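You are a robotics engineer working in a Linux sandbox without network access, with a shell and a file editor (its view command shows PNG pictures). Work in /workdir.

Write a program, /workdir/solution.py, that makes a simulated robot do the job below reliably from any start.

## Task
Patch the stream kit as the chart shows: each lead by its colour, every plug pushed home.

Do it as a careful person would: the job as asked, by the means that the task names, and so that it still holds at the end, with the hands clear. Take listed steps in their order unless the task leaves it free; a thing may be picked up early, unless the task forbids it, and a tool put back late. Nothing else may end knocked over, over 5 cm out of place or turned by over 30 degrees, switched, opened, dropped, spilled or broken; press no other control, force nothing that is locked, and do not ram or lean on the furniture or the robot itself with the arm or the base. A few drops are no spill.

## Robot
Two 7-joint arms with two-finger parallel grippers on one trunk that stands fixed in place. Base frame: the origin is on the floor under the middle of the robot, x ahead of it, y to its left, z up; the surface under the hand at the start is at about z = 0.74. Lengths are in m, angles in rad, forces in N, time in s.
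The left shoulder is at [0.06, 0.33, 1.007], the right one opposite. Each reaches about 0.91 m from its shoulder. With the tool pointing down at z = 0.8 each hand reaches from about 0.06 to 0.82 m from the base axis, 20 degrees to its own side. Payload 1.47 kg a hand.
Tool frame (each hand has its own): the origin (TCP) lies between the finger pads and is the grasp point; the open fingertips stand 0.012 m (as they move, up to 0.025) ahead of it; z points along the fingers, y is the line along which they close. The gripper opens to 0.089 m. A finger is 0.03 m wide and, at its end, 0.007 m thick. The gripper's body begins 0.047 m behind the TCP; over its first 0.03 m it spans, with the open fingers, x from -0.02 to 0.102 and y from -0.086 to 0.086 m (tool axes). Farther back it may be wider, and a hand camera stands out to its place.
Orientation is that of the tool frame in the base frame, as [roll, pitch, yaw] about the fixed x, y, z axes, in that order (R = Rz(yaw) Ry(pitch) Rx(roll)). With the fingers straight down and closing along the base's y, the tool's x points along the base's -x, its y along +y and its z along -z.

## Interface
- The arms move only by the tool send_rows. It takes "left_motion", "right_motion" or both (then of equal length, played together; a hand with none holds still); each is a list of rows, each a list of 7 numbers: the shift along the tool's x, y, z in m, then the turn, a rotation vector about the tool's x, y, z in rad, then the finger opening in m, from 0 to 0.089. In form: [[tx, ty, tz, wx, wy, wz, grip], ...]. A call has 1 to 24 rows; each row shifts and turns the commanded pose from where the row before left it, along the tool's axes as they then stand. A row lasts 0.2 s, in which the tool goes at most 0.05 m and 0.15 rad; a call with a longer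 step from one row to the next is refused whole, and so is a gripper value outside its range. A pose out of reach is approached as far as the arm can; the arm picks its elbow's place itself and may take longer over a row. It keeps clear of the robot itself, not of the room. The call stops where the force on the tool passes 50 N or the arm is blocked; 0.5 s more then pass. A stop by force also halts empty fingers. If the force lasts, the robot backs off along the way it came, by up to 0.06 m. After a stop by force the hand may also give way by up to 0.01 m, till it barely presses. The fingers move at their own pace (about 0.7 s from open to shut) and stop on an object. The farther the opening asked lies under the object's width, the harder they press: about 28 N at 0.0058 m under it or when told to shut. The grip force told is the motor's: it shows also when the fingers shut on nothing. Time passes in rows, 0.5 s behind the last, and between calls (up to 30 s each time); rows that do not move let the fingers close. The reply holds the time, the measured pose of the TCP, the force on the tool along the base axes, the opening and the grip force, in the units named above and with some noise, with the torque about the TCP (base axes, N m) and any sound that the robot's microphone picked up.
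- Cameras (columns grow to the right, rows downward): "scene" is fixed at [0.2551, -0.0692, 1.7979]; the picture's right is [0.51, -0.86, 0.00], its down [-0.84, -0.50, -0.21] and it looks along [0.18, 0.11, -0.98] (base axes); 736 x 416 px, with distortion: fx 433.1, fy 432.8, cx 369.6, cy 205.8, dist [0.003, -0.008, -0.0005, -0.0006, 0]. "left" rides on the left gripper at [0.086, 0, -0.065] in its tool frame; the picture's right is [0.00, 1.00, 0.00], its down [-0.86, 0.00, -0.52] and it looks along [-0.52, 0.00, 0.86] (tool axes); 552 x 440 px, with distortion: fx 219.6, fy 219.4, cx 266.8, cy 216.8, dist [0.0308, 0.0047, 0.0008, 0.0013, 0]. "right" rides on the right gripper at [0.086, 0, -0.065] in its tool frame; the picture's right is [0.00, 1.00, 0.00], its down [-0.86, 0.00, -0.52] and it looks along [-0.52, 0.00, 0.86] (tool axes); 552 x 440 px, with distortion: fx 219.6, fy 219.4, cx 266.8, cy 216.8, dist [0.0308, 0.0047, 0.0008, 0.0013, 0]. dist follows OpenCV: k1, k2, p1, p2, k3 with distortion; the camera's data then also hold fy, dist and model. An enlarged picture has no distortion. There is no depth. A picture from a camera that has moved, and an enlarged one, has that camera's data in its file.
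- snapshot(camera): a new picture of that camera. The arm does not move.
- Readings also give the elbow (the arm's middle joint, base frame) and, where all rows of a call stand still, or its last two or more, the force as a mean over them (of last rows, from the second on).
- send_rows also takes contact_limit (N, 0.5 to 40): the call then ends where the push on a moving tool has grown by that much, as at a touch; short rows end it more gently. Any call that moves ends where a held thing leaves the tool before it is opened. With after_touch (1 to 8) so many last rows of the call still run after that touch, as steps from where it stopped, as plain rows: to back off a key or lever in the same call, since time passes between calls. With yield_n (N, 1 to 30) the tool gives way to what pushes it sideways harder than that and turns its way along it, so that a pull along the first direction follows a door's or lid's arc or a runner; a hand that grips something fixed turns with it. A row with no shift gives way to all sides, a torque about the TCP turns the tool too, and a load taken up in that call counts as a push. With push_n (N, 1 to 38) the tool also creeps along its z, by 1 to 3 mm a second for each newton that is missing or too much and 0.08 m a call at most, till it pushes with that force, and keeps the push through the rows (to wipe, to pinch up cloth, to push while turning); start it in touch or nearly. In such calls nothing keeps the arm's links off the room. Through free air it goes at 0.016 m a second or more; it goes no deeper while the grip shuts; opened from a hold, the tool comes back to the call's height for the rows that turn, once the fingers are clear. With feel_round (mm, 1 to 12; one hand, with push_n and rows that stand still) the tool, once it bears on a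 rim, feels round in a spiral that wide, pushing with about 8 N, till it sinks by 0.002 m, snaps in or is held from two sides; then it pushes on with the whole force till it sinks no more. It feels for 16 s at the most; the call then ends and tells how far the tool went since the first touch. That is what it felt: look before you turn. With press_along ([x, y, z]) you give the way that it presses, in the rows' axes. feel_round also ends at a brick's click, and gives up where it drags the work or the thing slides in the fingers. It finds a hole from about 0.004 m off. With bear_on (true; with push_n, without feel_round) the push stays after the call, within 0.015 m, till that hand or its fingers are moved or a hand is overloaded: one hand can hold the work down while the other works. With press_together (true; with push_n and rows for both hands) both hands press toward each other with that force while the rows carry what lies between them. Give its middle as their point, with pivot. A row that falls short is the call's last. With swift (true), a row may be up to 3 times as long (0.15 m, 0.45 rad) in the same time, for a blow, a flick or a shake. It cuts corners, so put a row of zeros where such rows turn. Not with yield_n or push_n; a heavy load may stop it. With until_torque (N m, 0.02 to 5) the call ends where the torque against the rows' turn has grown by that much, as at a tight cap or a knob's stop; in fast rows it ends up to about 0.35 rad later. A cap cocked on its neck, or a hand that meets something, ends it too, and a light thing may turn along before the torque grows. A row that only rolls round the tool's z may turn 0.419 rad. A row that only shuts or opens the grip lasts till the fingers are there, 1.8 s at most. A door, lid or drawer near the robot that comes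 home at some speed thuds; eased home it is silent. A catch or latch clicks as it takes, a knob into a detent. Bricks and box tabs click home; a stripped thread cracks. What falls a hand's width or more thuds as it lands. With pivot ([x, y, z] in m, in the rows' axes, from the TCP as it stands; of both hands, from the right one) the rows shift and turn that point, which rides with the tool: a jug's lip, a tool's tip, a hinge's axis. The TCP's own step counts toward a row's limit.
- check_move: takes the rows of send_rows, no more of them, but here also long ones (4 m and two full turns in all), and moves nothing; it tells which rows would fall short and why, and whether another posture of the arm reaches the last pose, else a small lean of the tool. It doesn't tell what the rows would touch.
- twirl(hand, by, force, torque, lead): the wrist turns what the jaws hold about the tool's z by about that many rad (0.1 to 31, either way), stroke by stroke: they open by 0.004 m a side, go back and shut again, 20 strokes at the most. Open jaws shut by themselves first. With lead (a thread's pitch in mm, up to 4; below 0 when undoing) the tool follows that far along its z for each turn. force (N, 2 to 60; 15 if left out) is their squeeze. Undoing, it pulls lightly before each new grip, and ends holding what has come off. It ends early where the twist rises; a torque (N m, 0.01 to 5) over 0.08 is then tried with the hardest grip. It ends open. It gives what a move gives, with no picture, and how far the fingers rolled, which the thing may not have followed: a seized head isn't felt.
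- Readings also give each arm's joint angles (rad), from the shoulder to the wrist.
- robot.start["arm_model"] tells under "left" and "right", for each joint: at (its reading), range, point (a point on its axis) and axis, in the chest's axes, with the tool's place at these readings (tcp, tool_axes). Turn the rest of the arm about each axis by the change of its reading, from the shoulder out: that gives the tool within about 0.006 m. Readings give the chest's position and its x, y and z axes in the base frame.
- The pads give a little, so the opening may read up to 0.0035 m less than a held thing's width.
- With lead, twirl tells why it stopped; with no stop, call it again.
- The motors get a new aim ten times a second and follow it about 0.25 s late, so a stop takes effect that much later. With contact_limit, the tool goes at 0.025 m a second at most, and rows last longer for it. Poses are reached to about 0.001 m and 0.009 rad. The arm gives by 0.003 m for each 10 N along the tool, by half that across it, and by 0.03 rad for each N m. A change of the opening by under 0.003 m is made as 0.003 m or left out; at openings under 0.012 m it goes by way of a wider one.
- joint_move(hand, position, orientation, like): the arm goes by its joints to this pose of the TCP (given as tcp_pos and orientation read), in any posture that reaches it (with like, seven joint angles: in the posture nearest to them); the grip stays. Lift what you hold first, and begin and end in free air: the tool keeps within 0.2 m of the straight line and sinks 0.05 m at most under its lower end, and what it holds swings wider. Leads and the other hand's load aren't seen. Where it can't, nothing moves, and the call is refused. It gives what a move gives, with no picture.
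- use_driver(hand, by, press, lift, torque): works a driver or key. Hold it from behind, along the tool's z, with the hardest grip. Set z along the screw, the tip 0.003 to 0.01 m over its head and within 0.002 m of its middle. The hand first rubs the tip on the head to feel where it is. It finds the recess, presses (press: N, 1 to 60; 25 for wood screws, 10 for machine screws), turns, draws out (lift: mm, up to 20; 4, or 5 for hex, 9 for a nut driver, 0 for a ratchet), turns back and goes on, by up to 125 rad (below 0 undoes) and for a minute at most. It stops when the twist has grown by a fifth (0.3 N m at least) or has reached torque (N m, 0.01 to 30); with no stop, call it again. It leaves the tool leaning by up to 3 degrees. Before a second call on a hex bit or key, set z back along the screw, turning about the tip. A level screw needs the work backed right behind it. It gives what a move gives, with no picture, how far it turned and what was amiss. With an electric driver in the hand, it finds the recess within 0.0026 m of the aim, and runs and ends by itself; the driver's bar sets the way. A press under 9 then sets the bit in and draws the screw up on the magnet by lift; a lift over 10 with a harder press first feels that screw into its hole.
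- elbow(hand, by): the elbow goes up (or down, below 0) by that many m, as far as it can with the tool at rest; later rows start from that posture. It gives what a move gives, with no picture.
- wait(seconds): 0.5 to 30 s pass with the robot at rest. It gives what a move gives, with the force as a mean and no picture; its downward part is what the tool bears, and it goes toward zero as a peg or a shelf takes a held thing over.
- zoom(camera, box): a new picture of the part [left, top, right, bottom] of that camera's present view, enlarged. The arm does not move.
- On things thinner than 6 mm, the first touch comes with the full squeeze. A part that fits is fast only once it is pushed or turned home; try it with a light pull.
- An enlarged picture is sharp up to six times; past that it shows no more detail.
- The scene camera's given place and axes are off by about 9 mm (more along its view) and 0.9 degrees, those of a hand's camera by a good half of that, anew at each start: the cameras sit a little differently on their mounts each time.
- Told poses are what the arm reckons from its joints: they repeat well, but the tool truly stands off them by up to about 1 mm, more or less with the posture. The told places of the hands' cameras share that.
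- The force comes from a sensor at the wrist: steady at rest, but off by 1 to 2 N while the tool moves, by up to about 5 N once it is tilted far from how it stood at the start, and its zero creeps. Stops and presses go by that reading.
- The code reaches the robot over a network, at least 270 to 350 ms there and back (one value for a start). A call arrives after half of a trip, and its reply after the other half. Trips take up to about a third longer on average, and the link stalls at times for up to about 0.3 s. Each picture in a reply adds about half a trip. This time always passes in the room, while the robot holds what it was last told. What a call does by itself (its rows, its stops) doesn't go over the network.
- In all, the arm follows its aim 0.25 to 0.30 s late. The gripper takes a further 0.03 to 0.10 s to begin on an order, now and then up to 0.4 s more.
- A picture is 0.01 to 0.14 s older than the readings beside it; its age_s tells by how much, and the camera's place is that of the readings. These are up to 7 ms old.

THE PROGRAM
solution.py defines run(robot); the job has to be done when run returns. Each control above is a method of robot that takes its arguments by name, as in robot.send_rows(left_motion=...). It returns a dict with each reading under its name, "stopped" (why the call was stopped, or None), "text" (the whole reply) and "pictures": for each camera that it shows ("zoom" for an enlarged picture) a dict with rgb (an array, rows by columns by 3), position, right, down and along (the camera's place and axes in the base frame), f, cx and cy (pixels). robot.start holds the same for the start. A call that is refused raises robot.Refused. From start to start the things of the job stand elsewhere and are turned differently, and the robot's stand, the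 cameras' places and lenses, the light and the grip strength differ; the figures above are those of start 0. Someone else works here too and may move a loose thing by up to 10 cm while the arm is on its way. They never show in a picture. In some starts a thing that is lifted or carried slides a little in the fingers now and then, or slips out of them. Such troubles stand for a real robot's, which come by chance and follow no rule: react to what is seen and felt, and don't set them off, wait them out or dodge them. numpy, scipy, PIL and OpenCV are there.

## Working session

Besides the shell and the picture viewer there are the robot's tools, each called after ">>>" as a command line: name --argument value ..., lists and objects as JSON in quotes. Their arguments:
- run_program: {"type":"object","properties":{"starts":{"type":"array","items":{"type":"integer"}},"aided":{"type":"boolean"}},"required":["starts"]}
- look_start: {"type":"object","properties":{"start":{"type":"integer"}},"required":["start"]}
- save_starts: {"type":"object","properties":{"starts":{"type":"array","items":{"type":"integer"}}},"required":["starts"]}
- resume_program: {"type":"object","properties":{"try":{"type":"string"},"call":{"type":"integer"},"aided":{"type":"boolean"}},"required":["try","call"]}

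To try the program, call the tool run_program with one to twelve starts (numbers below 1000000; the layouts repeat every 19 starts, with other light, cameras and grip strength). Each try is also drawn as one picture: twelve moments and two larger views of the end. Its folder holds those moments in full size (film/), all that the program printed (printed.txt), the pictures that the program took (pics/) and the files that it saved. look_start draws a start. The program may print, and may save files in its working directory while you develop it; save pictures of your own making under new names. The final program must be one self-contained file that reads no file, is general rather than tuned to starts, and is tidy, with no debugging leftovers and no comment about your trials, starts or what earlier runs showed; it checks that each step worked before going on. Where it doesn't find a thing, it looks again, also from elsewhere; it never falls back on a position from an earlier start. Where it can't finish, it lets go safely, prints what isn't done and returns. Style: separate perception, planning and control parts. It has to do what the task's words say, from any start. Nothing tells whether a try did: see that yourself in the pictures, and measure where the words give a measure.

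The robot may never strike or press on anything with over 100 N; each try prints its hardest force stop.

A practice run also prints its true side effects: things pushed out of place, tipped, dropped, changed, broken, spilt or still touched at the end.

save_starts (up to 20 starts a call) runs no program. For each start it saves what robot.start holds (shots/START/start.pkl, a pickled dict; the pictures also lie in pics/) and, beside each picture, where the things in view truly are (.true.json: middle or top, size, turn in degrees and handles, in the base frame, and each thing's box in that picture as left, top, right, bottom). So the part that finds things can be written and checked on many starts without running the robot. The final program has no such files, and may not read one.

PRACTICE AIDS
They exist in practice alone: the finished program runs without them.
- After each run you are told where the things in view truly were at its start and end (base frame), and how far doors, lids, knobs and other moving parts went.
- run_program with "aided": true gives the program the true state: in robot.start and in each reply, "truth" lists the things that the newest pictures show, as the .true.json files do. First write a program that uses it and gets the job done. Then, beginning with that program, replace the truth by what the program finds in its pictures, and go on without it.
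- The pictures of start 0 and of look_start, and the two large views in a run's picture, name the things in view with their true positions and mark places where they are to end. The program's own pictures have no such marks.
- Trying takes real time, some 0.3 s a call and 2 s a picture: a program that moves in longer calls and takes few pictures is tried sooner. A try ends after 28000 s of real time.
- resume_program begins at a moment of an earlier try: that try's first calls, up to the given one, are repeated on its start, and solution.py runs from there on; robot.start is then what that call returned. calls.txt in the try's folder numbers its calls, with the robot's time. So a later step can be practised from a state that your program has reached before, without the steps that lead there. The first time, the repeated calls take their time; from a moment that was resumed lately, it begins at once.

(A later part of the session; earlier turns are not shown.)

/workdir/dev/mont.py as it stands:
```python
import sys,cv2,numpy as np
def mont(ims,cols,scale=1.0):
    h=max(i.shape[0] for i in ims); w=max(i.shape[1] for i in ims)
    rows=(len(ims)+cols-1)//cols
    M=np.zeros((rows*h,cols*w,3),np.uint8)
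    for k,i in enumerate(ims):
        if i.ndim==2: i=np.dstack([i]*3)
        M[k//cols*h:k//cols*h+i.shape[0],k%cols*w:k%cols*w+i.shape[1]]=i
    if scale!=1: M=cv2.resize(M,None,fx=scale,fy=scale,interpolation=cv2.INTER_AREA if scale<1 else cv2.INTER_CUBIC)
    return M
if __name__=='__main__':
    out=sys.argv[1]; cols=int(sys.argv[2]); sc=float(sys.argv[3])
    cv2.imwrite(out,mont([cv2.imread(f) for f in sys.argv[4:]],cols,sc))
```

```bash
cd /workdir; R=$(ls -d runs/* | tail -1); cut -c1-900 $R/printed.txt; python3 dev/mont.py v/a.png 3 0.9 $(ls $R/pics/*.png | grep -v 000_)
```

```text
jump right [ 0.06 -0.18 -0.34  2.72  0.94  1.29 -2.54] [0.072, -0.182, -0.347, 2.719, 0.942, 1.285, -2.541] [-0.1  0.1 -0.5] 2.6
         4.1 err [ 0.2  0.  -0.7] [0.004 0.002 0.003] F [-0.9, 0.4, -0.1] M [-0.06, -0.08, -0.14] w 0.0256  []
down     6.9 err [0.8 0.1 2.2] [0.002 0.001 0.003] F [-0.7, 0.0, 0.2] M [-0.01, -0.08, -0.1] w 0.0259 STOP []
close    8.5 err [-2.5  0.   1.7] [0.002 0.004 0.001] F [-4.9, -1.0, 8.0] M [-0.02, -0.04, -0.09] w 0.0148  []
         9.6 err [-2.3  0.1  1.7] [0.001 0.003 0.001] F [-4.4, -0.7, 7.7] M [-0.01, -0.04, -0.1] w 0.0148  []
lift     10.8 err [-1.6  0.4 -0.1] [-0.     0.002  0.   ] F [-1.1, 0.5, -0.4] M [-0.05, -0.08, -0.12] w 0.0148  []
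{'stopped': None, 'text': 'every row is in reach', 'every row is in reach': '', 'truth': [{'name': 'red lead', 'centre': [0.439, 0.171, 0.745], 'corners': [[0.506, 0.253, 0.747], [0.463, 0.275, 0.747], [0.386, 0.099, 0.742], [0.412, 0.084, 0.746]], 'top_z': 0.748}, {'name': 'red plug', 'centre': [0.478, 0.304, 0.747], 'size': [0.015, 0.015, 0.07], 'yaw': -26.0, 'tilt': 90, 'foot_top_z': [0.739, 0.756]}, {'name': 'red plug', 'centre': [0.519, 0.283, 0.747], 'size': [0.015, 0.015, 0.07], 'yaw': -24.0, 'tilt': 90, 'foot_top_z': [0.739, 0.756]}, {'name': 'blue lead', 'centre': [0.459, 0.162, 0.744], 'corners': [[0.515, 0.09, 0.742], [0.428, 0.26, 0.749], [0.386, 0.243, 0.749], [0.487, 0.077, 0.742]], 'top_z': 0.749}, {'name': 'blue plug', 'centre': [0.369, 0.271, 0.748], 'size': [0.015, 0.015, 0.07], 'yaw': -57.0, 'tilt': 88, 'foot_top_z': [0.739, 0.756]}, {'name': 'blue plug', 'centre': [0.
{'stopped': None, 'text': "right hand would fall short: row 1, 2, 3, 4 (row 1: the arm would meet the robot's body; short by 0.022 m and 0.087 rad; no clear posture reaches the last pose from here; it does with the tool turned by [0.0, 0.227, -0.14] rad about the base axes)", 'right hand would fall short': "row 1, 2, 3, 4 (row 1: the arm would meet the robot's body; short by 0.022 m and 0.087 rad; no clear posture reaches the last pose from here; it does with the tool turned by [0.0, 0.227, -0.14] rad about the base axes)", 'truth': [{'name': 'red lead', 'centre': [0.439, 0.171, 0.745], 'corners': [[0.506, 0.253, 0.747], [0.463, 0.275, 0.747], [0.386, 0.099, 0.742], [0.412, 0.084, 0.746]], 'top_z': 0.748}, {'name': 'red plug', 'centre': [0.478, 0.304, 0.747], 'size': [0.015, 0.015, 0.07], 'yaw': -26.0, 'tilt': 90, 'foot_top_z': [0.739, 0.756]}, {'name': 'red plug', 'centre': [0.519, 0.28
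         14.6 err [-0.3 -0.4  0.4] [-0.005 -0.002 -0.002] F [-0.1, -0.5, -0.3] M [0.09, -0.03, 0.0] w 0.0148  []
         17.2 err [-1.8 -1.1  0.3] [-0.001 -0.005 -0.002] F [0.3, -0.3, 0.5] M [0.1, 0.05, -0.03] w 0.0148  []
         18.5 err [-1.9 -0.8 -0. ] [-0.001 -0.005 -0.002] F [0.6, -0.3, 0.6] M [0.1, 0.08, -0.03] w 0.0148  []
         21.2 err [-1.5 -0.3 -0. ] [-0.001 -0.005 -0.001] F [0.7, 0.0, 0.1] M [0.03, 0.09, -0.05] w 0.0148  []
[-0.002, 0] 22.7 err [-1.2 -0.1  4. ] [-0.001 -0.005 -0.001] F [0.5, -0.2, 0.9] M [0.04, 0.09, -0.06] w 0.0148 STOP []
         23.8 err [-0.1 -0.6 -0.1] [ 0.    -0.    -0.001] F [0.5, -0.3, 0.5] M [0.09, 0.07, -0.06] w 0.0148  []
         24.8 err [-0.4 -0.3 -0.2] [0. 0. 0.] F [0.8, -0.3, 0.5] M [0.07, 0.11, -0.06] w 0.0148  []
[-0.003, 0] 26.3 err [-0.1 -0.1  4.1] [0. 0. 0.] F [0.5, -0.7, 0.7] M [0.1, 0.09, -0.05] w 0.0148 STOP []
         27.3 err [-0.4 -0.2 -0.8] [ 0.     0.002 -0.001] F [0.4, -0.6, 0.6] M [0.13, 0.05, -0.03] w 0.0148  []
         28.4 err [ 0.1 -0.1 -0.7] [ 0.     0.002 -0.002] F [0.4, -0.3, 0.3] M [0.07, 0.04, -0.04] w 0.0148  []
[0, -0.002] 29.6 err [0.4 0.8 0.8] [ 0.001 -0.003  0.003] F [1.4, 1.4, 3.1] M [0.1, 0.03, -0.01] w 0.0148  []
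         30.8 err [-0.4 -0.3 -0.7] [ 0.     0.002 -0.003] F [0.6, -0.2, 0.2] M [0.06, 0.06, -0.06] w 0.0148  []
         31.9 err [ 0.3 -0.  -0.8] [ 0.     0.    -0.002] F [0.3, 0.0, 0.4] M [0.04, 0.03, -0.03] w 0.0148  []
[0, -0.003] 33.4 err [-0.1 -0.6  3.8] [0. 0. 0.] F [0.5, -0.6, 0.7] M [0.08, 0.05, -0.04] w 0.0148 STOP []
         34.4 err [ 0.4  0.2 -0.1] [ 0.     0.    -0.002] F [0.7, -0.2, 0.4] M [0.06, 0.09, -0.06] w 0.0148  []
         35.5 err [-0.3  0.6 -0. ] [0. 0. 0.] F [0.4, -0.2, 0.6] M [0.08, 0.06, -0.05] w 0.0148  []
[0, -0.004] 36.9 err [ 0.1 -0.   3.7] [0. 0. 0.] F [1.1, -0.4, 0.9] M [0.05, 0.13, -0.09] w 0.0148 STOP []
         38.0 err [ 0.1  0.1 -0.1] [ 0.001 -0.    -0.001] F [0.8, -0.3, 0.3] M [0.07, 0.11, -0.07] w 0.0148  []
         39.0 err [ 0.2 -0.1 -0.4] [ 0.     0.001 -0.001] F [0.6, -0.4, 0.2] M [0.07, 0.06, -0.05] w 0.0148  []
[0, 0.002] 40.5 err [0.  0.1 3.6] [ 0.     0.001 -0.001] F [0.9, -0.5, 0.8] M [0.06, 0.09, -0.06] w 0.0148 STOP []
         41.6 err [-0.3  0.2 -0.2] [ 0.001 -0.001 -0.001] F [0.5, -0.4, 0.1] M [0.07, 0.07, -0.06] w 0.0148  []
         42.6 err [-0.5  0.2 -0.1] [-0.    -0.001  0.001] F [0.7, -0.3, 0.3] M [0.07, 0.08, -0.06] w 0.0148  []
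[0, 0.003] 44.1 err [-0.6  0.1  3.6] [-0.    -0.001 -0.   ] F [1.1, -0.5, 0.7] M [0.06, 0.12, -0.08] w 0.0148 STOP []
         45.2 err [ 0.8  0.2 -0.2] [ 0.001  0.001 -0.001] F [0.7, -0.5, 0.4] M [0.1, 0.1, -0.08] w 0.0148  []
         46.7 err [ 1.1  0.5 -0.6] [-0.001  0.001 -0.001] F [1.0, -0.4, 0.4] M [0.1, 0.13, -0.1] w 0.0148  []
0.003    47.9 err [ 0.8 -0.2 -0.3] [-0.002  0.002  0.001] F [0.1, -1.0, 1.4] M [0.02, 0.13, -0.09] w 0.0148  []
0.006    49.0 err [ 0.6 -0.7  1.5] [-0.004  0.    -0.002] F [0.4, -1.9, 3.0] M [-0.1, 0.09, -0.07] w 0.0148  []
0.009    50.0 err [ 0.7 -0.5  2.6] [-0.005 -0.001 -0.001] F [-0.2, -2.0, 3.9] M [-0.09, 0.11, -0.05] w 0.0148  []
0.012    51.1 err [ 0.7 -0.4  3.8] [-0.007 -0.001 -0.003] F [-1.5, -1.7, 7.2] M [-0.13, 0.17, -0.08] w 0.0148  []
0.015    52.1 err [ 0.8 -0.4  5.4] [-0.009  0.    -0.004] F [-3.2, -1.7, 10.3] M [-0.17, 0.21, -0.11] w 0.0148  []
0.018    53.2 err [ 0.9 -0.2  6.8] [-0.009  0.004 -0.006] F [-5.3, -0.4, 13.4] M [-0.18, 0.34, -0.19] w 0.0148  []
0.021    54.3 err [ 1.  -0.2  6.6] [-0.011  0.002 -0.005] F [-5.1, -0.4, 13.2] M [-0.25, 0.32, -0.18] w 0.0148  ['heard: snap']
[([0.562, -0.435, 0.799], 0, [0.772, 0.825]), ([0.379, -0.233, 0.751], 83, [0.738, 0.764])]
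unload   55.8 err [ 0.6 -0.4 -1.5] [-0.004 -0.001  0.001] F [2.9, -2.3, -1.3] M [-0.1, 0.01, -0.04] w 0.0148  []
pull     56.9 err [ 0.5 -0.6 -4.4] [-0.    -0.001  0.002] F [5.7, -2.6, -7.2] M [0.01, -0.07, 0.05] w 0.0148  []
unload   57.9 err [ 0.5 -0.5 -1.4] [-0.    -0.003  0.003] F [3.3, -2.2, -1.6] M [-0.02, 0.01, 0.0] w 0.0148  []
open     59.2 err [ 0.9 -0.  -0.2] [-0.006  0.005  0.002] F [0.7, -0.5, 0.0] M [0.06, 0.06, -0.06] w 0.0209  []
back     60.4 err [ 0.9  0.7 -0.1] [-0.006  0.005  0.002] F [0.7, 0.1, 0.4] M [-0.01, 0.07, -0.05] w 0.0209  []
         62.9 err [1.1 0.5 0.4] [ 0.003  0.003 -0.001] F [0.7, -0.2, 0.4] M [0.05, 0.07, -0.07] w 0.0209  []
         67.1 err [ 1.8 -0.4 -0.1] [0.001 0.005 0.002] F [0.5, -0.5, -0.1] M [0.05, 0.05, -0.01] w 0.0886  []
[([0.562, -0.435, 0.799], 0, [0.772, 0.825]), ([0.379, -0.233, 0.751], 83, [0.738, 0.764])]
```

View /workdir/v/a.png

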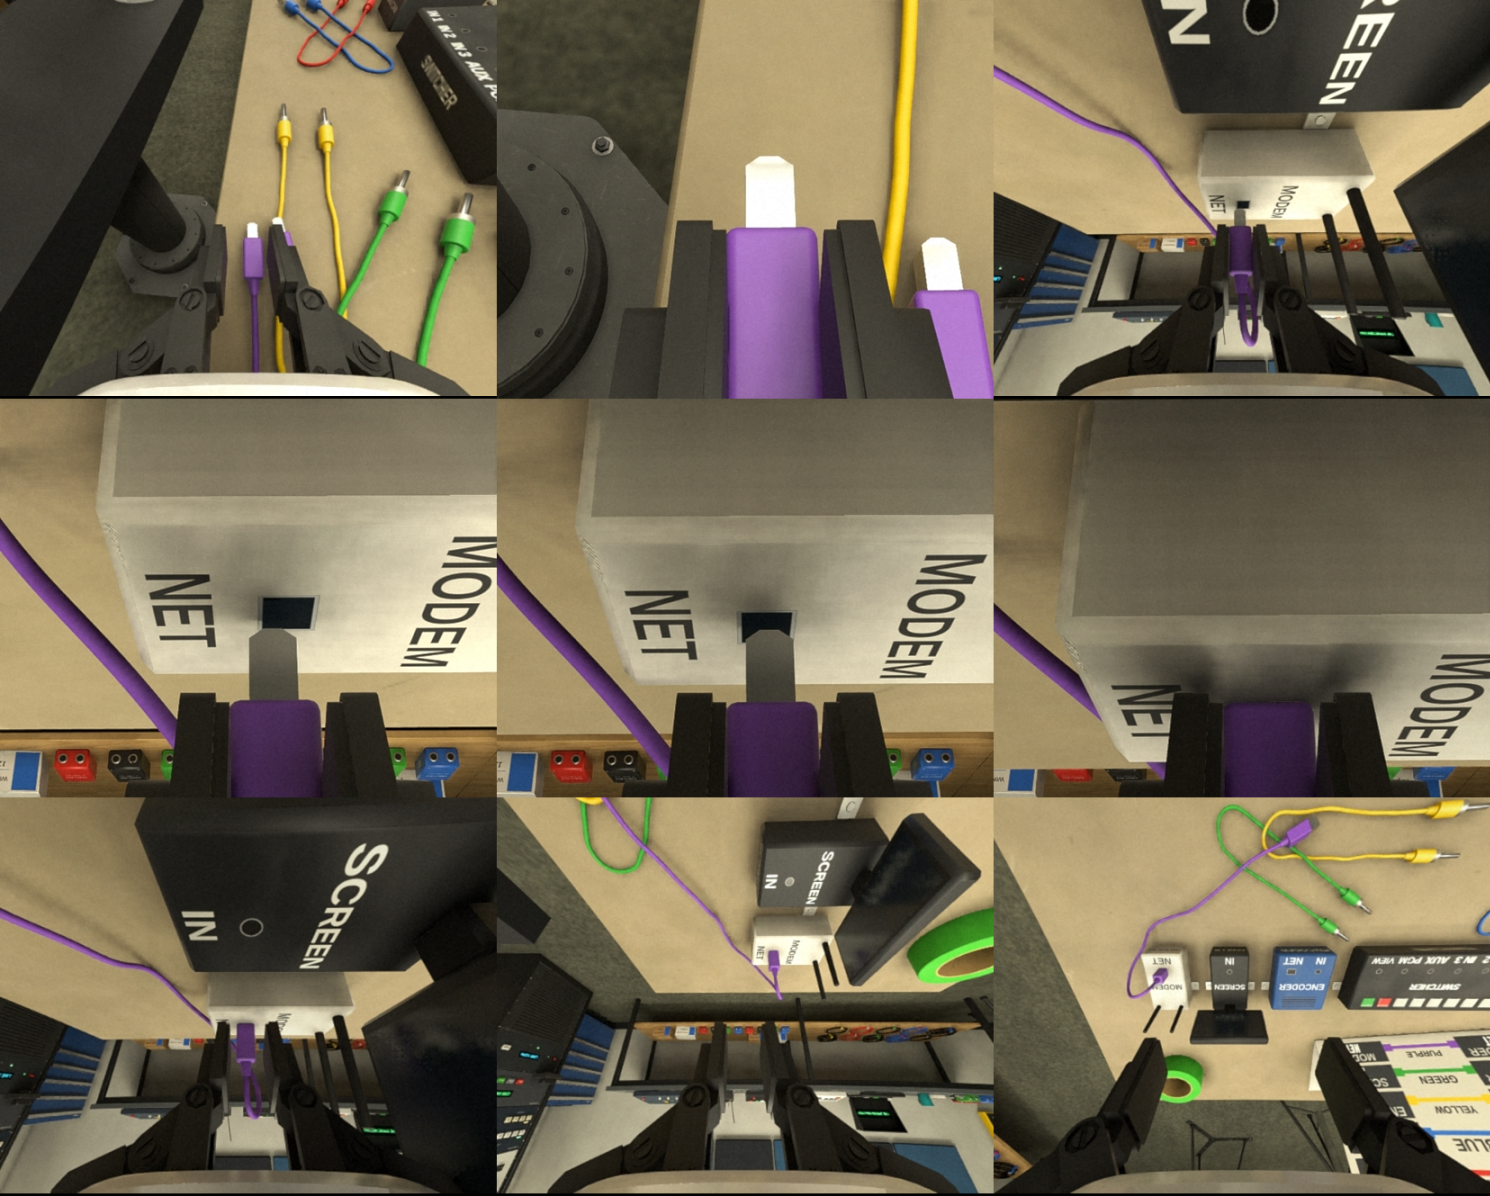

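```bash
cd /workdir; ls; ls dev runs shots shots/0 shots/0/pics; cat dev/base.py; cat dev/sock.py
```

```text
dev
pics
runs
shots
solution.py
start0
v
dev:
__pycache__
base.py
geo1.py
geo2.py
geo3.py
geo4.py
mont.py
sock.py

runs:
002_start0
003_start0
004_start0
005_start0
006_start0
007_start0
008_start0
009_start0
010_start0

shots:
0
1
10
11
12
13
14
15
16
17
18
2
3
4
5
6
7
8
9

shots/0:
pics
start.pkl

shots/0/pics:
000_left.json
000_left.png
000_left.true.json
000_right.json
000_right.png
000_right.true.json
000_scene.json
000_scene.png
000_scene.true.json
import numpy as np, cv2, time, pickle, os
from scipy.spatial.transform import Rotation as Rot
def unit(v):
    v=np.asarray(v,float); return v/np.linalg.norm(v)
class Bot:
    def __init__(s,robot):
        s.r=robot; s.last=robot.start; s.log=[]
    def note(s,rep,tag=''):
        for k,v in rep.items():
            if k!='pictures': s.last[k]=v
        s.log.append((tag,rep))
        return rep
    def pose(s,h):
        return np.array(s.last[h+'_tcp_pos']),Rot.from_euler('xyz',s.last[h+'_orientation']).as_matrix()
    def rows(s,p0,R0,p1,R1,g,step=0.04,turn=0.13):
        rv=Rot.from_matrix(R0.T@R1).as_rotvec()
        n=int(max(1,np.ceil(np.linalg.norm(p1-p0)/step),np.ceil(np.linalg.norm(rv)/turn)))
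        out=[];R=R0
        for i in range(n):
            out.append([*map(float,R.T@(p1-p0)/n),*map(float,rv/n),float(g)])
            R=R@Rot.from_rotvec(rv/n).as_matrix()
        return out
    def go(s,h,p,R,g=0.089,step=0.04,tag='',**kw):
        p0,R0=s.pose(h)
        rows=s.rows(p0,R0,np.array(p,float),R,g,step)
        for i in range(0,len(rows),24):
            rep=s.note(s.r.send_rows(**{h+'_motion':rows[i:i+24]},**kw),tag)
            if rep['stopped']: print('stopped',rep['stopped']); break
        p2,R2=s.pose(h)
        print(tag,h,'err',np.round((p2-p)*1000,1),np.round(Rot.from_matrix(R2@R.T).as_rotvec(),3),s.last[h+'_joint angles'],s.last[h+'_ft_force'],s.last[h+'_width'],s.last['t'])
        return rep
    def zoom(s,c,box,tag=''):
        return s.note(s.r.zoom(camera=c,box=[int(b) for b in box]),tag)
    def snap(s,c,tag=''):
        return s.note(s.r.snapshot(camera=c),tag)
    def save(s):
        pickle.dump(s.log,open('log.pkl','wb'))
def toolR(h,tilt):
    """h: horizontal direction of the camera side; tilt>0: hand leans to the camera side"""
    h=unit([h[0],h[1],0]); d=np.array([0,0,-1.])
    z=np.cos(tilt)*d-np.sin(tilt)*h; x=np.sin(tilt)*d+np.cos(tilt)*h
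    return np.column_stack([x,np.cross(z,x),z])
def proj(pic,P):
    d=np.asarray(P)-pic['position']
    return np.array([pic['cx']+pic['f']*(d@pic['right'])/(d@pic['along']),pic['cy']+pic['f']*(d@pic['down'])/(d@pic['along'])])
def zoom_at(b,h,pic,P,w=92):
    u,v=proj(pic,P); hh=w*440/552
    return b.zoom(h,[u-w/2,v-hh/2,u+w/2,v+hh/2])
def project(pic,P):
    d=np.asarray(P,float)-pic['position']
    z=d@pic['along']; x=(d@pic['right'])/z; y=(d@pic['down'])/z
    if 'dist' in pic:
        k1,k2,p1,p2,k3=pic['dist']; r2=x*x+y*y; k=1+r2*(k1+r2*(k2+r2*k3))
        x,y=x*k+2*p1*x*y+p2*(r2+2*x*x),y*k+p1*(r2+2*y*y)+2*p2*x*y
    return np.stack([pic['cx']+pic['f']*x,pic['cy']+pic.get('fy',pic['f'])*y],-1)
def ortho(pic,z,x0,x1,y0,y1,res):
    X,Y=np.meshgrid(np.arange(x1,x0,-res),np.arange(y1,y0,-res),indexing='ij')
    uv=project(pic,np.stack([X,Y,np.full_like(X,z)],-1)).astype(np.float32)
    return cv2.remap(pic['rgb'],uv[...,0],uv[...,1],cv2.INTER_CUBIC)
def zoom_at(b,h,pic,P,w=92):
    u,v=project(pic,P); hh=w*440/552
    u=np.clip(u,w/2,552-w/2); v=np.clip(v,hh/2,440-hh/2)
    return b.zoom(h,[u-w/2,v-hh/2,u+w/2,v+hh/2])
def rodr(a,t):
    K=np.array([[0,-a[2],a[1]],[a[2],0,-a[0]],[-a[1],a[0],0]])
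    return np.eye(3)+np.sin(t)*K+(1-np.cos(t))*K@K
class Kin:
    def __init__(s,start,h):
        m=start['arm_model'][h]; s.at=np.array(m['at']); s.rng=np.array(m['range'])
        o=np.array(start['chest position'])
        s.pt=np.array(m['point'])+o; s.ax=np.array([unit(a) for a in m['axis']]); s.tcp=np.array(m['tcp'])+o; s.R=np.array(m['tool_axes']).T
    def fk(s,q):
        R=np.eye(3);t=np.zeros(3);P=[];A=[]
        for i in range(7):
            P.append(R@s.pt[i]+t);A.append(R@s.ax[i])
            r=rodr(s.ax[i],q[i]-s.at[i]); t=t+R@(s.pt[i]-r@s.pt[i]); R=R@r
        return R@s.tcp+t,R@s.R,np.array(P),np.array(A)
    def ik(s,p,R,q0,n=60):
        q=np.array(q0,float)
        for i in range(n):
            p1,R1,P,A=s.fk(q)
            e=np.r_[p-p1,0.3*Rot.from_matrix(R@R1.T).as_rotvec()]
            if np.linalg.norm(e)<1e-4: return q
            J=np.vstack([np.cross(A,p1-P).T,0.3*A.T])
            d=J.T@np.linalg.solve(J@J.T+1e-4*np.eye(6),e)
            q=np.clip(q+d*min(1,0.3/np.abs(d).max()),s.rng[:,0],s.rng[:,1])
        return None
def good_posture(k,p,R,q0,h):
    best=None
    rs=np.random.default_rng(0)
    for i in range(30):
        q=np.array([0,-0.2,0,2.0,0,1.3,0])+rs.normal(size=7)*[0.9,0.3,0.7,0.2,0.6,0.3,1.8]
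        q=k.ik(p,R,np.clip(q,k.rng[:,0],k.rng[:,1]))
        if q is None: continue
        m=np.minimum(q-k.rng[:,0],k.rng[:,1]-q)
        c=np.sum(np.maximum(0,0.6-m)**2)*10+0.3*(q[0]**2+q[2]**2+q[4]**2)+0.05*np.sum((q-q0)**2)
        if best is None or c<best[0]: best=c,q
    return None if best is None else best[1]
def jump(b,h,p,R,tag=''):
    k=Kin(b.r.start,h); q=good_posture(k,np.array(p),R,np.array(b.last[h+'_joint angles']),h)
    try:
        rep=b.note(b.r.joint_move(hand=h,position=list(map(float,p)),orientation=Rot.from_matrix(R).as_euler('xyz').tolist(),like=q.tolist()),tag)
        print('jump',h,np.round(q,2),b.last[h+'_joint angles'],np.round((b.pose(h)[0]-p)*1000,1),b.last['t'])
    except b.r.Refused as e:
        print('jump refused',e); b.go(h,p,R)
CAL0=dict(left=np.array([6.03,2.55,-0.15,6.1,-0.66,-7.54])/1000,right=np.array([-3.7,-4.65,-4.9,-8.29,-2.04,2.06])/1000)
def fix(pic,c):
    C=np.c_[pic['right'],pic['down'],pic['along']]; q=dict(pic)
    q['position']=pic['position']+C@c[:3]; C=C@Rot.from_rotvec(c[3:]).as_matrix()
    q['right'],q['down'],q['along']=C.T
    return q
def plane_view(pic,o,a,b,ra,rb,res):
    A,B=np.meshgrid(np.arange(ra[0],ra[1],res),np.arange(rb[0],rb[1],res))
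    uv=project(pic,np.asarray(o)+A[...,None]*np.asarray(a)+B[...,None]*np.asarray(b)).astype(np.float32)
    return cv2.remap(pic['rgb'],uv[...,0],uv[...,1],cv2.INTER_CUBIC)
def grid(im,step,res):
    im=np.ascontiguousarray(im); n=step/res
    for k in range(int(im.shape[1]/n)+1): cv2.line(im,(int(k*n),0),(int(k*n),im.shape[0]),(255,255,255) if k%2==0 else (0,0,0),1)
    for k in range(int(im.shape[0]/n)+1): cv2.line(im,(0,int(k*n)),(im.shape[1],int(k*n)),(255,255,255) if k%2==0 else (0,0,0),1)
    return im
def az(d): return np.array([np.cos(np.radians(d)),np.sin(np.radians(d)),0])
def state(b,h,tag=''):
    l=b.last; print('   ',tag,'t',l['t'],'p',l[h+'_tcp_pos'],'F',l[h+'_ft_force'],'M',l[h+'_moment'],'w',l[h+'_width'],l[h+'_finger_force'],l['stopped'],[x for x in l['text'].split('\n') if not x.startswith(('left','right','chest','t:'))])
def plugs(rep,col):
    t=rep['truth']; t=t['things'] if isinstance(t,dict) else t
    return [(x['centre'],x['tilt'],x.get('foot_top_z')) for x in t if x['name']==col+' plug']
class Hand:
    def __init__(s,b,h):
        s.b=b; s.h=h; s.sync(); s.g=0.089
    def sync(s): s.p,s.R=s.b.pose(s.h)
    def F(s): return np.array(s.b.last[s.h+'_ft_force'])
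    def go(s,p,R=None,g=None,step=0.04,tag='',**kw):
        R=s.R if R is None else R; s.g=s.g if g is None else g; p=np.array(p,float)
        rows=s.b.rows(s.p,s.R,p,R,s.g,step); stop=False
        for i in range(0,len(rows),24):
            rep=s.b.note(s.b.r.send_rows(**{s.h+'_motion':rows[i:i+24]},**kw),tag)
            if rep['stopped']: stop=True; break
        s.p,s.R=p,R
        p2,R2=s.b.pose(s.h); l=s.b.last; h=s.h
        print(f'{tag:8s}',l['t'],'err',np.round((p2-p)*1000,1),np.round(Rot.from_matrix(R2@R.T).as_rotvec(),3),'F',l[h+'_ft_force'],'M',l[h+'_moment'],'w',l[h+'_width'],'STOP' if stop else '',[x for x in l['text'].split('\n') if 'heard' in x])
        if stop: s.sync()
        return not stop
    def jump(s,p,R):
        jump(s.b,s.h,p,R); s.p,s.R=np.array(p),R
from base import *
def outline(kind):
    if kind=='round':
        a=np.arange(24)*np.pi/12; n=np.c_[np.cos(a),np.sin(a)]; return 0.00415*n,n
    hx,hy=0.0051,0.0069
    P=[];N=[]
    for s in (-1,1):
        for t in np.linspace(-0.8,0.8,7): P.append([s*hx,t*hy]);N.append([s,0])
        for t in np.linspace(-0.8,0.8,5): P.append([t*hx,s*hy]);N.append([0,s])
    return np.array(P),np.array(N,float)
def find_socket(pic,guess,kind,reach=0.01,res=0.00015):
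    P,N=outline(kind)
    m=int(0.009/res); n=int(reach/res)
    g=np.arange(-n-m,n+m+1)*res
    X,Y=np.meshgrid(g+guess[0],g+guess[1],indexing='ij')
    uv=project(pic,np.stack([X,Y,np.full_like(X,guess[2])],-1)).astype(np.float32)
    gray=np.log(pic['rgb'].astype(np.float32).mean(2)+20)
    I=cv2.remap(gray,uv[...,0],uv[...,1],cv2.INTER_CUBIC,borderValue=np.nan)
    I=cv2.GaussianBlur(I,(0,0),1.0)
    def sh(p):
        M=np.float32([[1,0,m+p[1]/res],[0,1,m+p[0]/res]])
        return cv2.warpAffine(I,M,(2*n+1,2*n+1),flags=cv2.INTER_LINEAR|cv2.WARP_INVERSE_MAP)
    d=0.0008
    S=0;Lin=0
    for p,nn in zip(P,N):
        c,a,b=sh(p),sh(p+d*nn),sh(p-d*nn)
        S=S+np.tanh((c-np.maximum(a,b))/0.04); Lin=Lin+c-(a+b)/2
    S=np.nan_to_num(S/len(P),nan=-1)+np.nan_to_num(Lin/len(P))*0.5
    i,j=np.unravel_index(np.argmax(S),S.shape)
    if min(i,j)<2 or max(i,j)>2*n-2: return None,0
    def sub(a,b,c): return 0.5*(a-c)/(a-2*b+c)
    di=sub(S[i-1,j],S[i,j],S[i+1,j]); dj=sub(S[i,j-1],S[i,j],S[i,j+1])
    return np.array([guess[0]+(i+di-n)*res,guess[1]+(j+dj-n)*res,guess[2]]),S[i,j]
```

```bash
cd /workdir; cat dev/geo2.py; cat dev/mont.py; cat solution.py; cat shots/0/pics/*left*.true.json | head -c 5000
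```

```text
import sys; sys.path.insert(0,'dev')
from sock import *
from scipy.optimize import least_squares
np.set_printoptions(precision=2,suppress=True,linewidth=200)
L=pickle.load(open('runs/004_start0/log.pkl','rb'))
Y=dict(modem=-0.42,screen=-0.3207,encnet=-0.219,encin=-0.175,view=-0.0754,pgm=-0.0353,aux=0.005,in3=0.045,in2=0.085,in1=0.125,crowd=0.2315,stage=0.3618)
obs=[]
for i,(t,r) in enumerate(L):
    if 'left_tcp_pos' in r: last=r
    if 'zoom' in r['pictures'] and i<68:
        h='right' if i<38 else 'left'
        pic=r['pictures']['zoom']; p=np.array(last[h+'_tcp_pos']); R=Rot.from_euler('xyz',last[h+'_orientation']).as_matrix()
        C=np.c_[pic['right'],pic['down'],pic['along']]
        for k,y in Y.items():
            g=np.array([0.564,y,0.783]); uv=project(pic,g)
            if 20<uv[0]<530 and 20<uv[1]<420:
                q,s=find_socket(pic,g,'rect' if k in('modem','encnet') else 'round',0.015)
                print(i,k,None if q is None else q*1000,round(s,2), (R.T@(pic['position']-p))*1000)
                if s>0.6: obs.append((h,i,k,pic['position'],C,unit(C.T@(q-pic['position']))))
names=list(Y)
def res(x,hs):
    out=[]
    for h,i,k,o,C,d in obs:
        if h not in hs: continue
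        c=x[:6] if h=='left' else x[6:12]
        P=x[12+3*names.index(k):][:3]
        v=Rot.from_rotvec(c[3:]).as_matrix().T@(C.T@(P-o)-c[:3])
        out.append(np.cross(v,d)*1000)
    return np.r_[np.concatenate(out),(x-x0)*1]
x0=np.r_[np.zeros(12),np.array([[0.564,y,0.783] for y in Y.values()]).ravel()]
for hs in (['left'],['right'],['left','right']):
    r=least_squares(res,x0,args=(hs,),loss='soft_l1',f_scale=0.3)
    print(hs,r.x[:12]*1000,'rms',np.sqrt(np.mean(r.fun**2)))
    for k,P in zip(names,r.x[12:].reshape(-1,3)): print(k,P*1000)
for o,e in zip(obs,r.fun[:3*len(obs)].reshape(-1,3)): print(o[:3],e)
import sys,cv2,numpy as np
def mont(ims,cols,scale=1.0):
    h=max(i.shape[0] for i in ims); w=max(i.shape[1] for i in ims)
    rows=(len(ims)+cols-1)//cols
    M=np.zeros((rows*h,cols*w,3),np.uint8)
    for k,i in enumerate(ims):
        if i.ndim==2: i=np.dstack([i]*3)
        M[k//cols*h:k//cols*h+i.shape[0],k%cols*w:k%cols*w+i.shape[1]]=i
    if scale!=1: M=cv2.resize(M,None,fx=scale,fy=scale,interpolation=cv2.INTER_AREA if scale<1 else cv2.INTER_CUBIC)
    return M
if __name__=='__main__':
    out=sys.argv[1]; cols=int(sys.argv[2]); sc=float(sys.argv[3])
    cv2.imwrite(out,mont([cv2.imread(f) for f in sys.argv[4:]],cols,sc))
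import sys; sys.path.insert(0,'/workdir/dev')
from base import *
def run(robot):
    b=Bot(robot); H='right'; h=Hand(b,H)
    def pick(rear,u,a,L,g,side=0):
        R=toolR(u,a-np.pi/2)
        corner=np.array([-0.015,0,0.0245])
        C=rear+0.009*u; C[2]=0.7412
        p=C-R@corner+side*R[:,1]
        h.jump(p+[0,0,0.12],R)
        h.go(p+[0,0,0.03],R,g); b.snap(H)
        h.go(p,contact_limit=5,tag='down')
        h.go(p-side*R[:,1],g=0,tag='close'); h.go(h.p)
        p1,R1=b.pose(H)
        tip_t=R1.T@(rear+L*u-p1); tip_t[1]=0
        h.go(p+[0,0,0.06],tag='lift'); b.zoom(H,[200,190,334,297])
        return tip_t
    try:
        a=np.radians(30)
        u=az(95.5); rear=np.array([0.335,-0.197,0.7475])-0.015*u
        tip_t=pick(rear,u,a,0.043,0.026,-0.004)
        Ri=toolR([0,1],a); S=np.array([0.5618,-0.4345,0.785])
        hover=S-Ri@tip_t
        print(robot.check_move(right_motion=b.rows(h.p,h.R,hover+[0,0,0.05],Ri,0,step=0.2,turn=0.5)))
        print(robot.check_move(right_motion=b.rows(h.p,h.R,hover+[-0.6,0.3,0.05],Ri,0,step=0.2,turn=0.5)))
        h.go(hover+[-0.12,0.05,0.06],toolR([0,1],0))
        h.go(hover+[-0.04,0,0.04],Ri)
        h.go(hover+[0,0,0.005]); b.snap(H); b.zoom(H,[200,170,334,277])
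        for d in [[-0.002,0],[-0.003,0],[0,-0.002],[0,-0.003],[0,-0.004],[0,0.002],[0,0.003]]:
            o=np.r_[d,0]
            h.go(hover+o+[0,0,0.004]); h.go(hover+o+[0,0,-0.005],contact_limit=4,tag=str(d)); h.go(hover+o+[0,0,0.004])
        b.zoom(H,[200,170,334,277])
        h.go(hover+[0,0,0.004])
        for d in [0.003,0.006,0.009,0.012,0.015,0.018,0.021]:
            h.go(hover+[0,0,-d],tag=str(d))
        print(plugs(b.zoom(H,[200,170,334,277]),'purple'))
        h.go(hover+[0,0,-0.013],tag='unload')
        h.go(hover+[0,0,-0.010],tag='pull')
        h.go(hover+[0,0,-0.013],tag='unload')
        h.go(h.p,g=0.021,tag='open')
        p=h.p
        h.go(p+[0,0.03,0.01],tag='back'); b.snap(H)
        h.go(p+[-0.05,0.1,0.15]); b.snap(H)
        h.go(p+[-0.05,0.1,0.2],toolR([-1,0],0),0.089); b.snap(H)
        print(plugs(b.last,'purple'))
    finally:
      b.save()
{"time_s": 0.0, "things": [{"name": "red lead", "centre": [0.439, 0.171, 0.745], "corners": [[0.506, 0.253, 0.747], [0.463, 0.275, 0.747], [0.386, 0.099, 0.742], [0.412, 0.084, 0.746]], "top_z": 0.748, "box": [207, 114, 322, 189]}, {"name": "red plug", "centre": [0.478, 0.304, 0.747], "size": [0.015, 0.015, 0.07], "yaw": -26.0, "tilt": 90, "foot_top_z": [0.739, 0.756], "box": [321, 163, 354, 184]}, {"name": "red plug", "centre": [0.519, 0.283, 0.747], "size": [0.015, 0.015, 0.07], "yaw": -24.0, "tilt": 90, "foot_top_z": [0.739, 0.756], "box": [305, 186, 339, 203]}, {"name": "blue lead", "centre": [0.459, 0.162, 0.744], "corners": [[0.515, 0.09, 0.742], [0.428, 0.26, 0.749], [0.386, 0.243, 0.749], [0.487, 0.077, 0.742]], "top_z": 0.749, "box": [210, 117, 316, 193]}, {"name": "blue plug", "centre": [0.369, 0.271, 0.748], "size": [0.015, 0.015, 0.07], "yaw": -57.0, "tilt": 88, "foot_top_z": [0.739, 0.756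], "box": [307, 89, 351, 119]}, {"name": "blue plug", "centre": [0.41, 0.288, 0.748], "size": [0.015, 0.015, 0.07], "yaw": -62.0, "tilt": 87, "foot_top_z": [0.739, 0.757], "box": [314, 119, 356, 147]}, {"name": "yellow lead", "centre": [0.381, -0.182, 0.744], "corners": [[0.406, -0.081, 0.747], [0.362, -0.078, 0.747], [0.362, -0.268, 0.747], [0.392, -0.275, 0.744]], "top_z": 0.747, "box": [-22, 83, 100, 130]}, {"name": "yellow plug", "centre": [0.362, -0.045, 0.747], "size": [0.015, 0.015, 0.07], "yaw": 180.0, "tilt": 90, "foot_top_z": [0.739, 0.756], "box": [90, 91, 141, 103]}, {"name": "yellow plug", "centre": [0.407, -0.048, 0.747], "size": [0.015, 0.015, 0.07], "yaw": 177.0, "tilt": 90, "foot_top_z": [0.739, 0.756], "box": [100, 124, 147, 136]}, {"name": "green lead", "centre": [0.412, -0.257, 0.744], "corners": [[0.486, -0.18, 0.747], [0.444, -0.158, 0.748], [0.351, -0.323, 0.742], [0.381, -0.338, 0.742]], "top_z": 0.748, "box": [-21, 108, 62, 176]}, {"name": "green plug", "centre": [0.461, -0.13, 0.748], "size": [0.015, 0.015, 0.07], "yaw": 162.0, "tilt": 89, "foot_top_z": [0.739, 0.757], "box": [60, 150, 109, 174]}, {"name": "green plug", "centre": [0.503, -0.152, 0.747], "size": [0.015, 0.015, 0.07], "yaw": 3.0, "tilt": 90, "foot_top_z": [0.74, 0.755], "box": [60, 174, 105, 196]}, {"name": "purple lead", "centre": [0.371, -0.319, 0.745], "corners": [[0.408, -0.4, 0.743], [0.364, -0.215, 0.753], [0.338, -0.221, 0.747], [0.374, -0.407, 0.742]], "top_z": 0.753, "box": [-22, 93, -13, 98]}, {"name": "purple plug", "centre": [0.336, -0.197, 0.747], "size": [0.015, 0.015, 0.053], "yaw": -6.0, "tilt": 90, "foot_top_z": [0.74, 0.755], "box": [-24, 62, 18, 79]}, {"name": "purple plug", "centre": [0.359, -0.191, 0.752], "size": [0.015, 0.015, 0.053], "yaw": -100.0, "tilt":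 88, "foot_top_z": [0.744, 0.761], "box": [-17, 81, 28, 100]}]}
```

```bash
cd /workdir; ls v pics start0/pics; python3 dev/mont.py v/all_scene_a.png 3 0.9 $(for i in 0 1 2 3 4 5 6 7 8; do echo shots/$i/pics/000_scene.png; done); python3 dev/mont.py v/all_scene_b.png 3 0.9 $(for i in 9 10 11 12 13 14 15 16 17 18; do echo shots/$i/pics/000_scene.png; done); ls runs/010_start0 runs/010_start0/pics runs/003_start0/pics
```

```text
pics:

start0/pics:
000_left.json
000_left.png
000_right.json
000_right.png
000_scene.json
000_scene.png

v:
a.png
b.png
c.png
runs/003_start0/pics:
000_left.json
000_left.png
000_right.json
000_right.png
000_scene.json
000_scene.png
002_right.json
002_right.png
003_zoom.json
003_zoom.png
004_zoom.json
004_zoom.png
005_zoom.json
005_zoom.png
008_right.json
008_right.png
009_zoom.json
009_zoom.png
010_zoom.json
010_zoom.png
011_zoom.json
011_zoom.png
015_right.json
015_right.png
016_zoom.json
016_zoom.png
017_zoom.json
017_zoom.png
018_zoom.json
018_zoom.png
021_right.json
021_right.png
022_zoom.json
022_zoom.png
024_zoom.json
024_zoom.png
025_zoom.json
025_zoom.png
029_right.json
029_right.png
030_zoom.json
030_zoom.png

runs/010_start0:
calls.txt
film
film.png
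log.pkl
pics
printed.txt
solution.py

runs/010_start0/pics:
000_left.json
000_left.png
000_right.json
000_right.png
000_scene.json
000_scene.png
003_right.json
003_right.png
009_zoom.json
009_zoom.png
017_right.json
017_right.png
018_zoom.json
018_zoom.png
044_zoom.json
044_zoom.png
055_zoom.json
055_zoom.png
062_right.json
062_right.png
064_right.json
064_right.png
067_right.json
067_right.png
```

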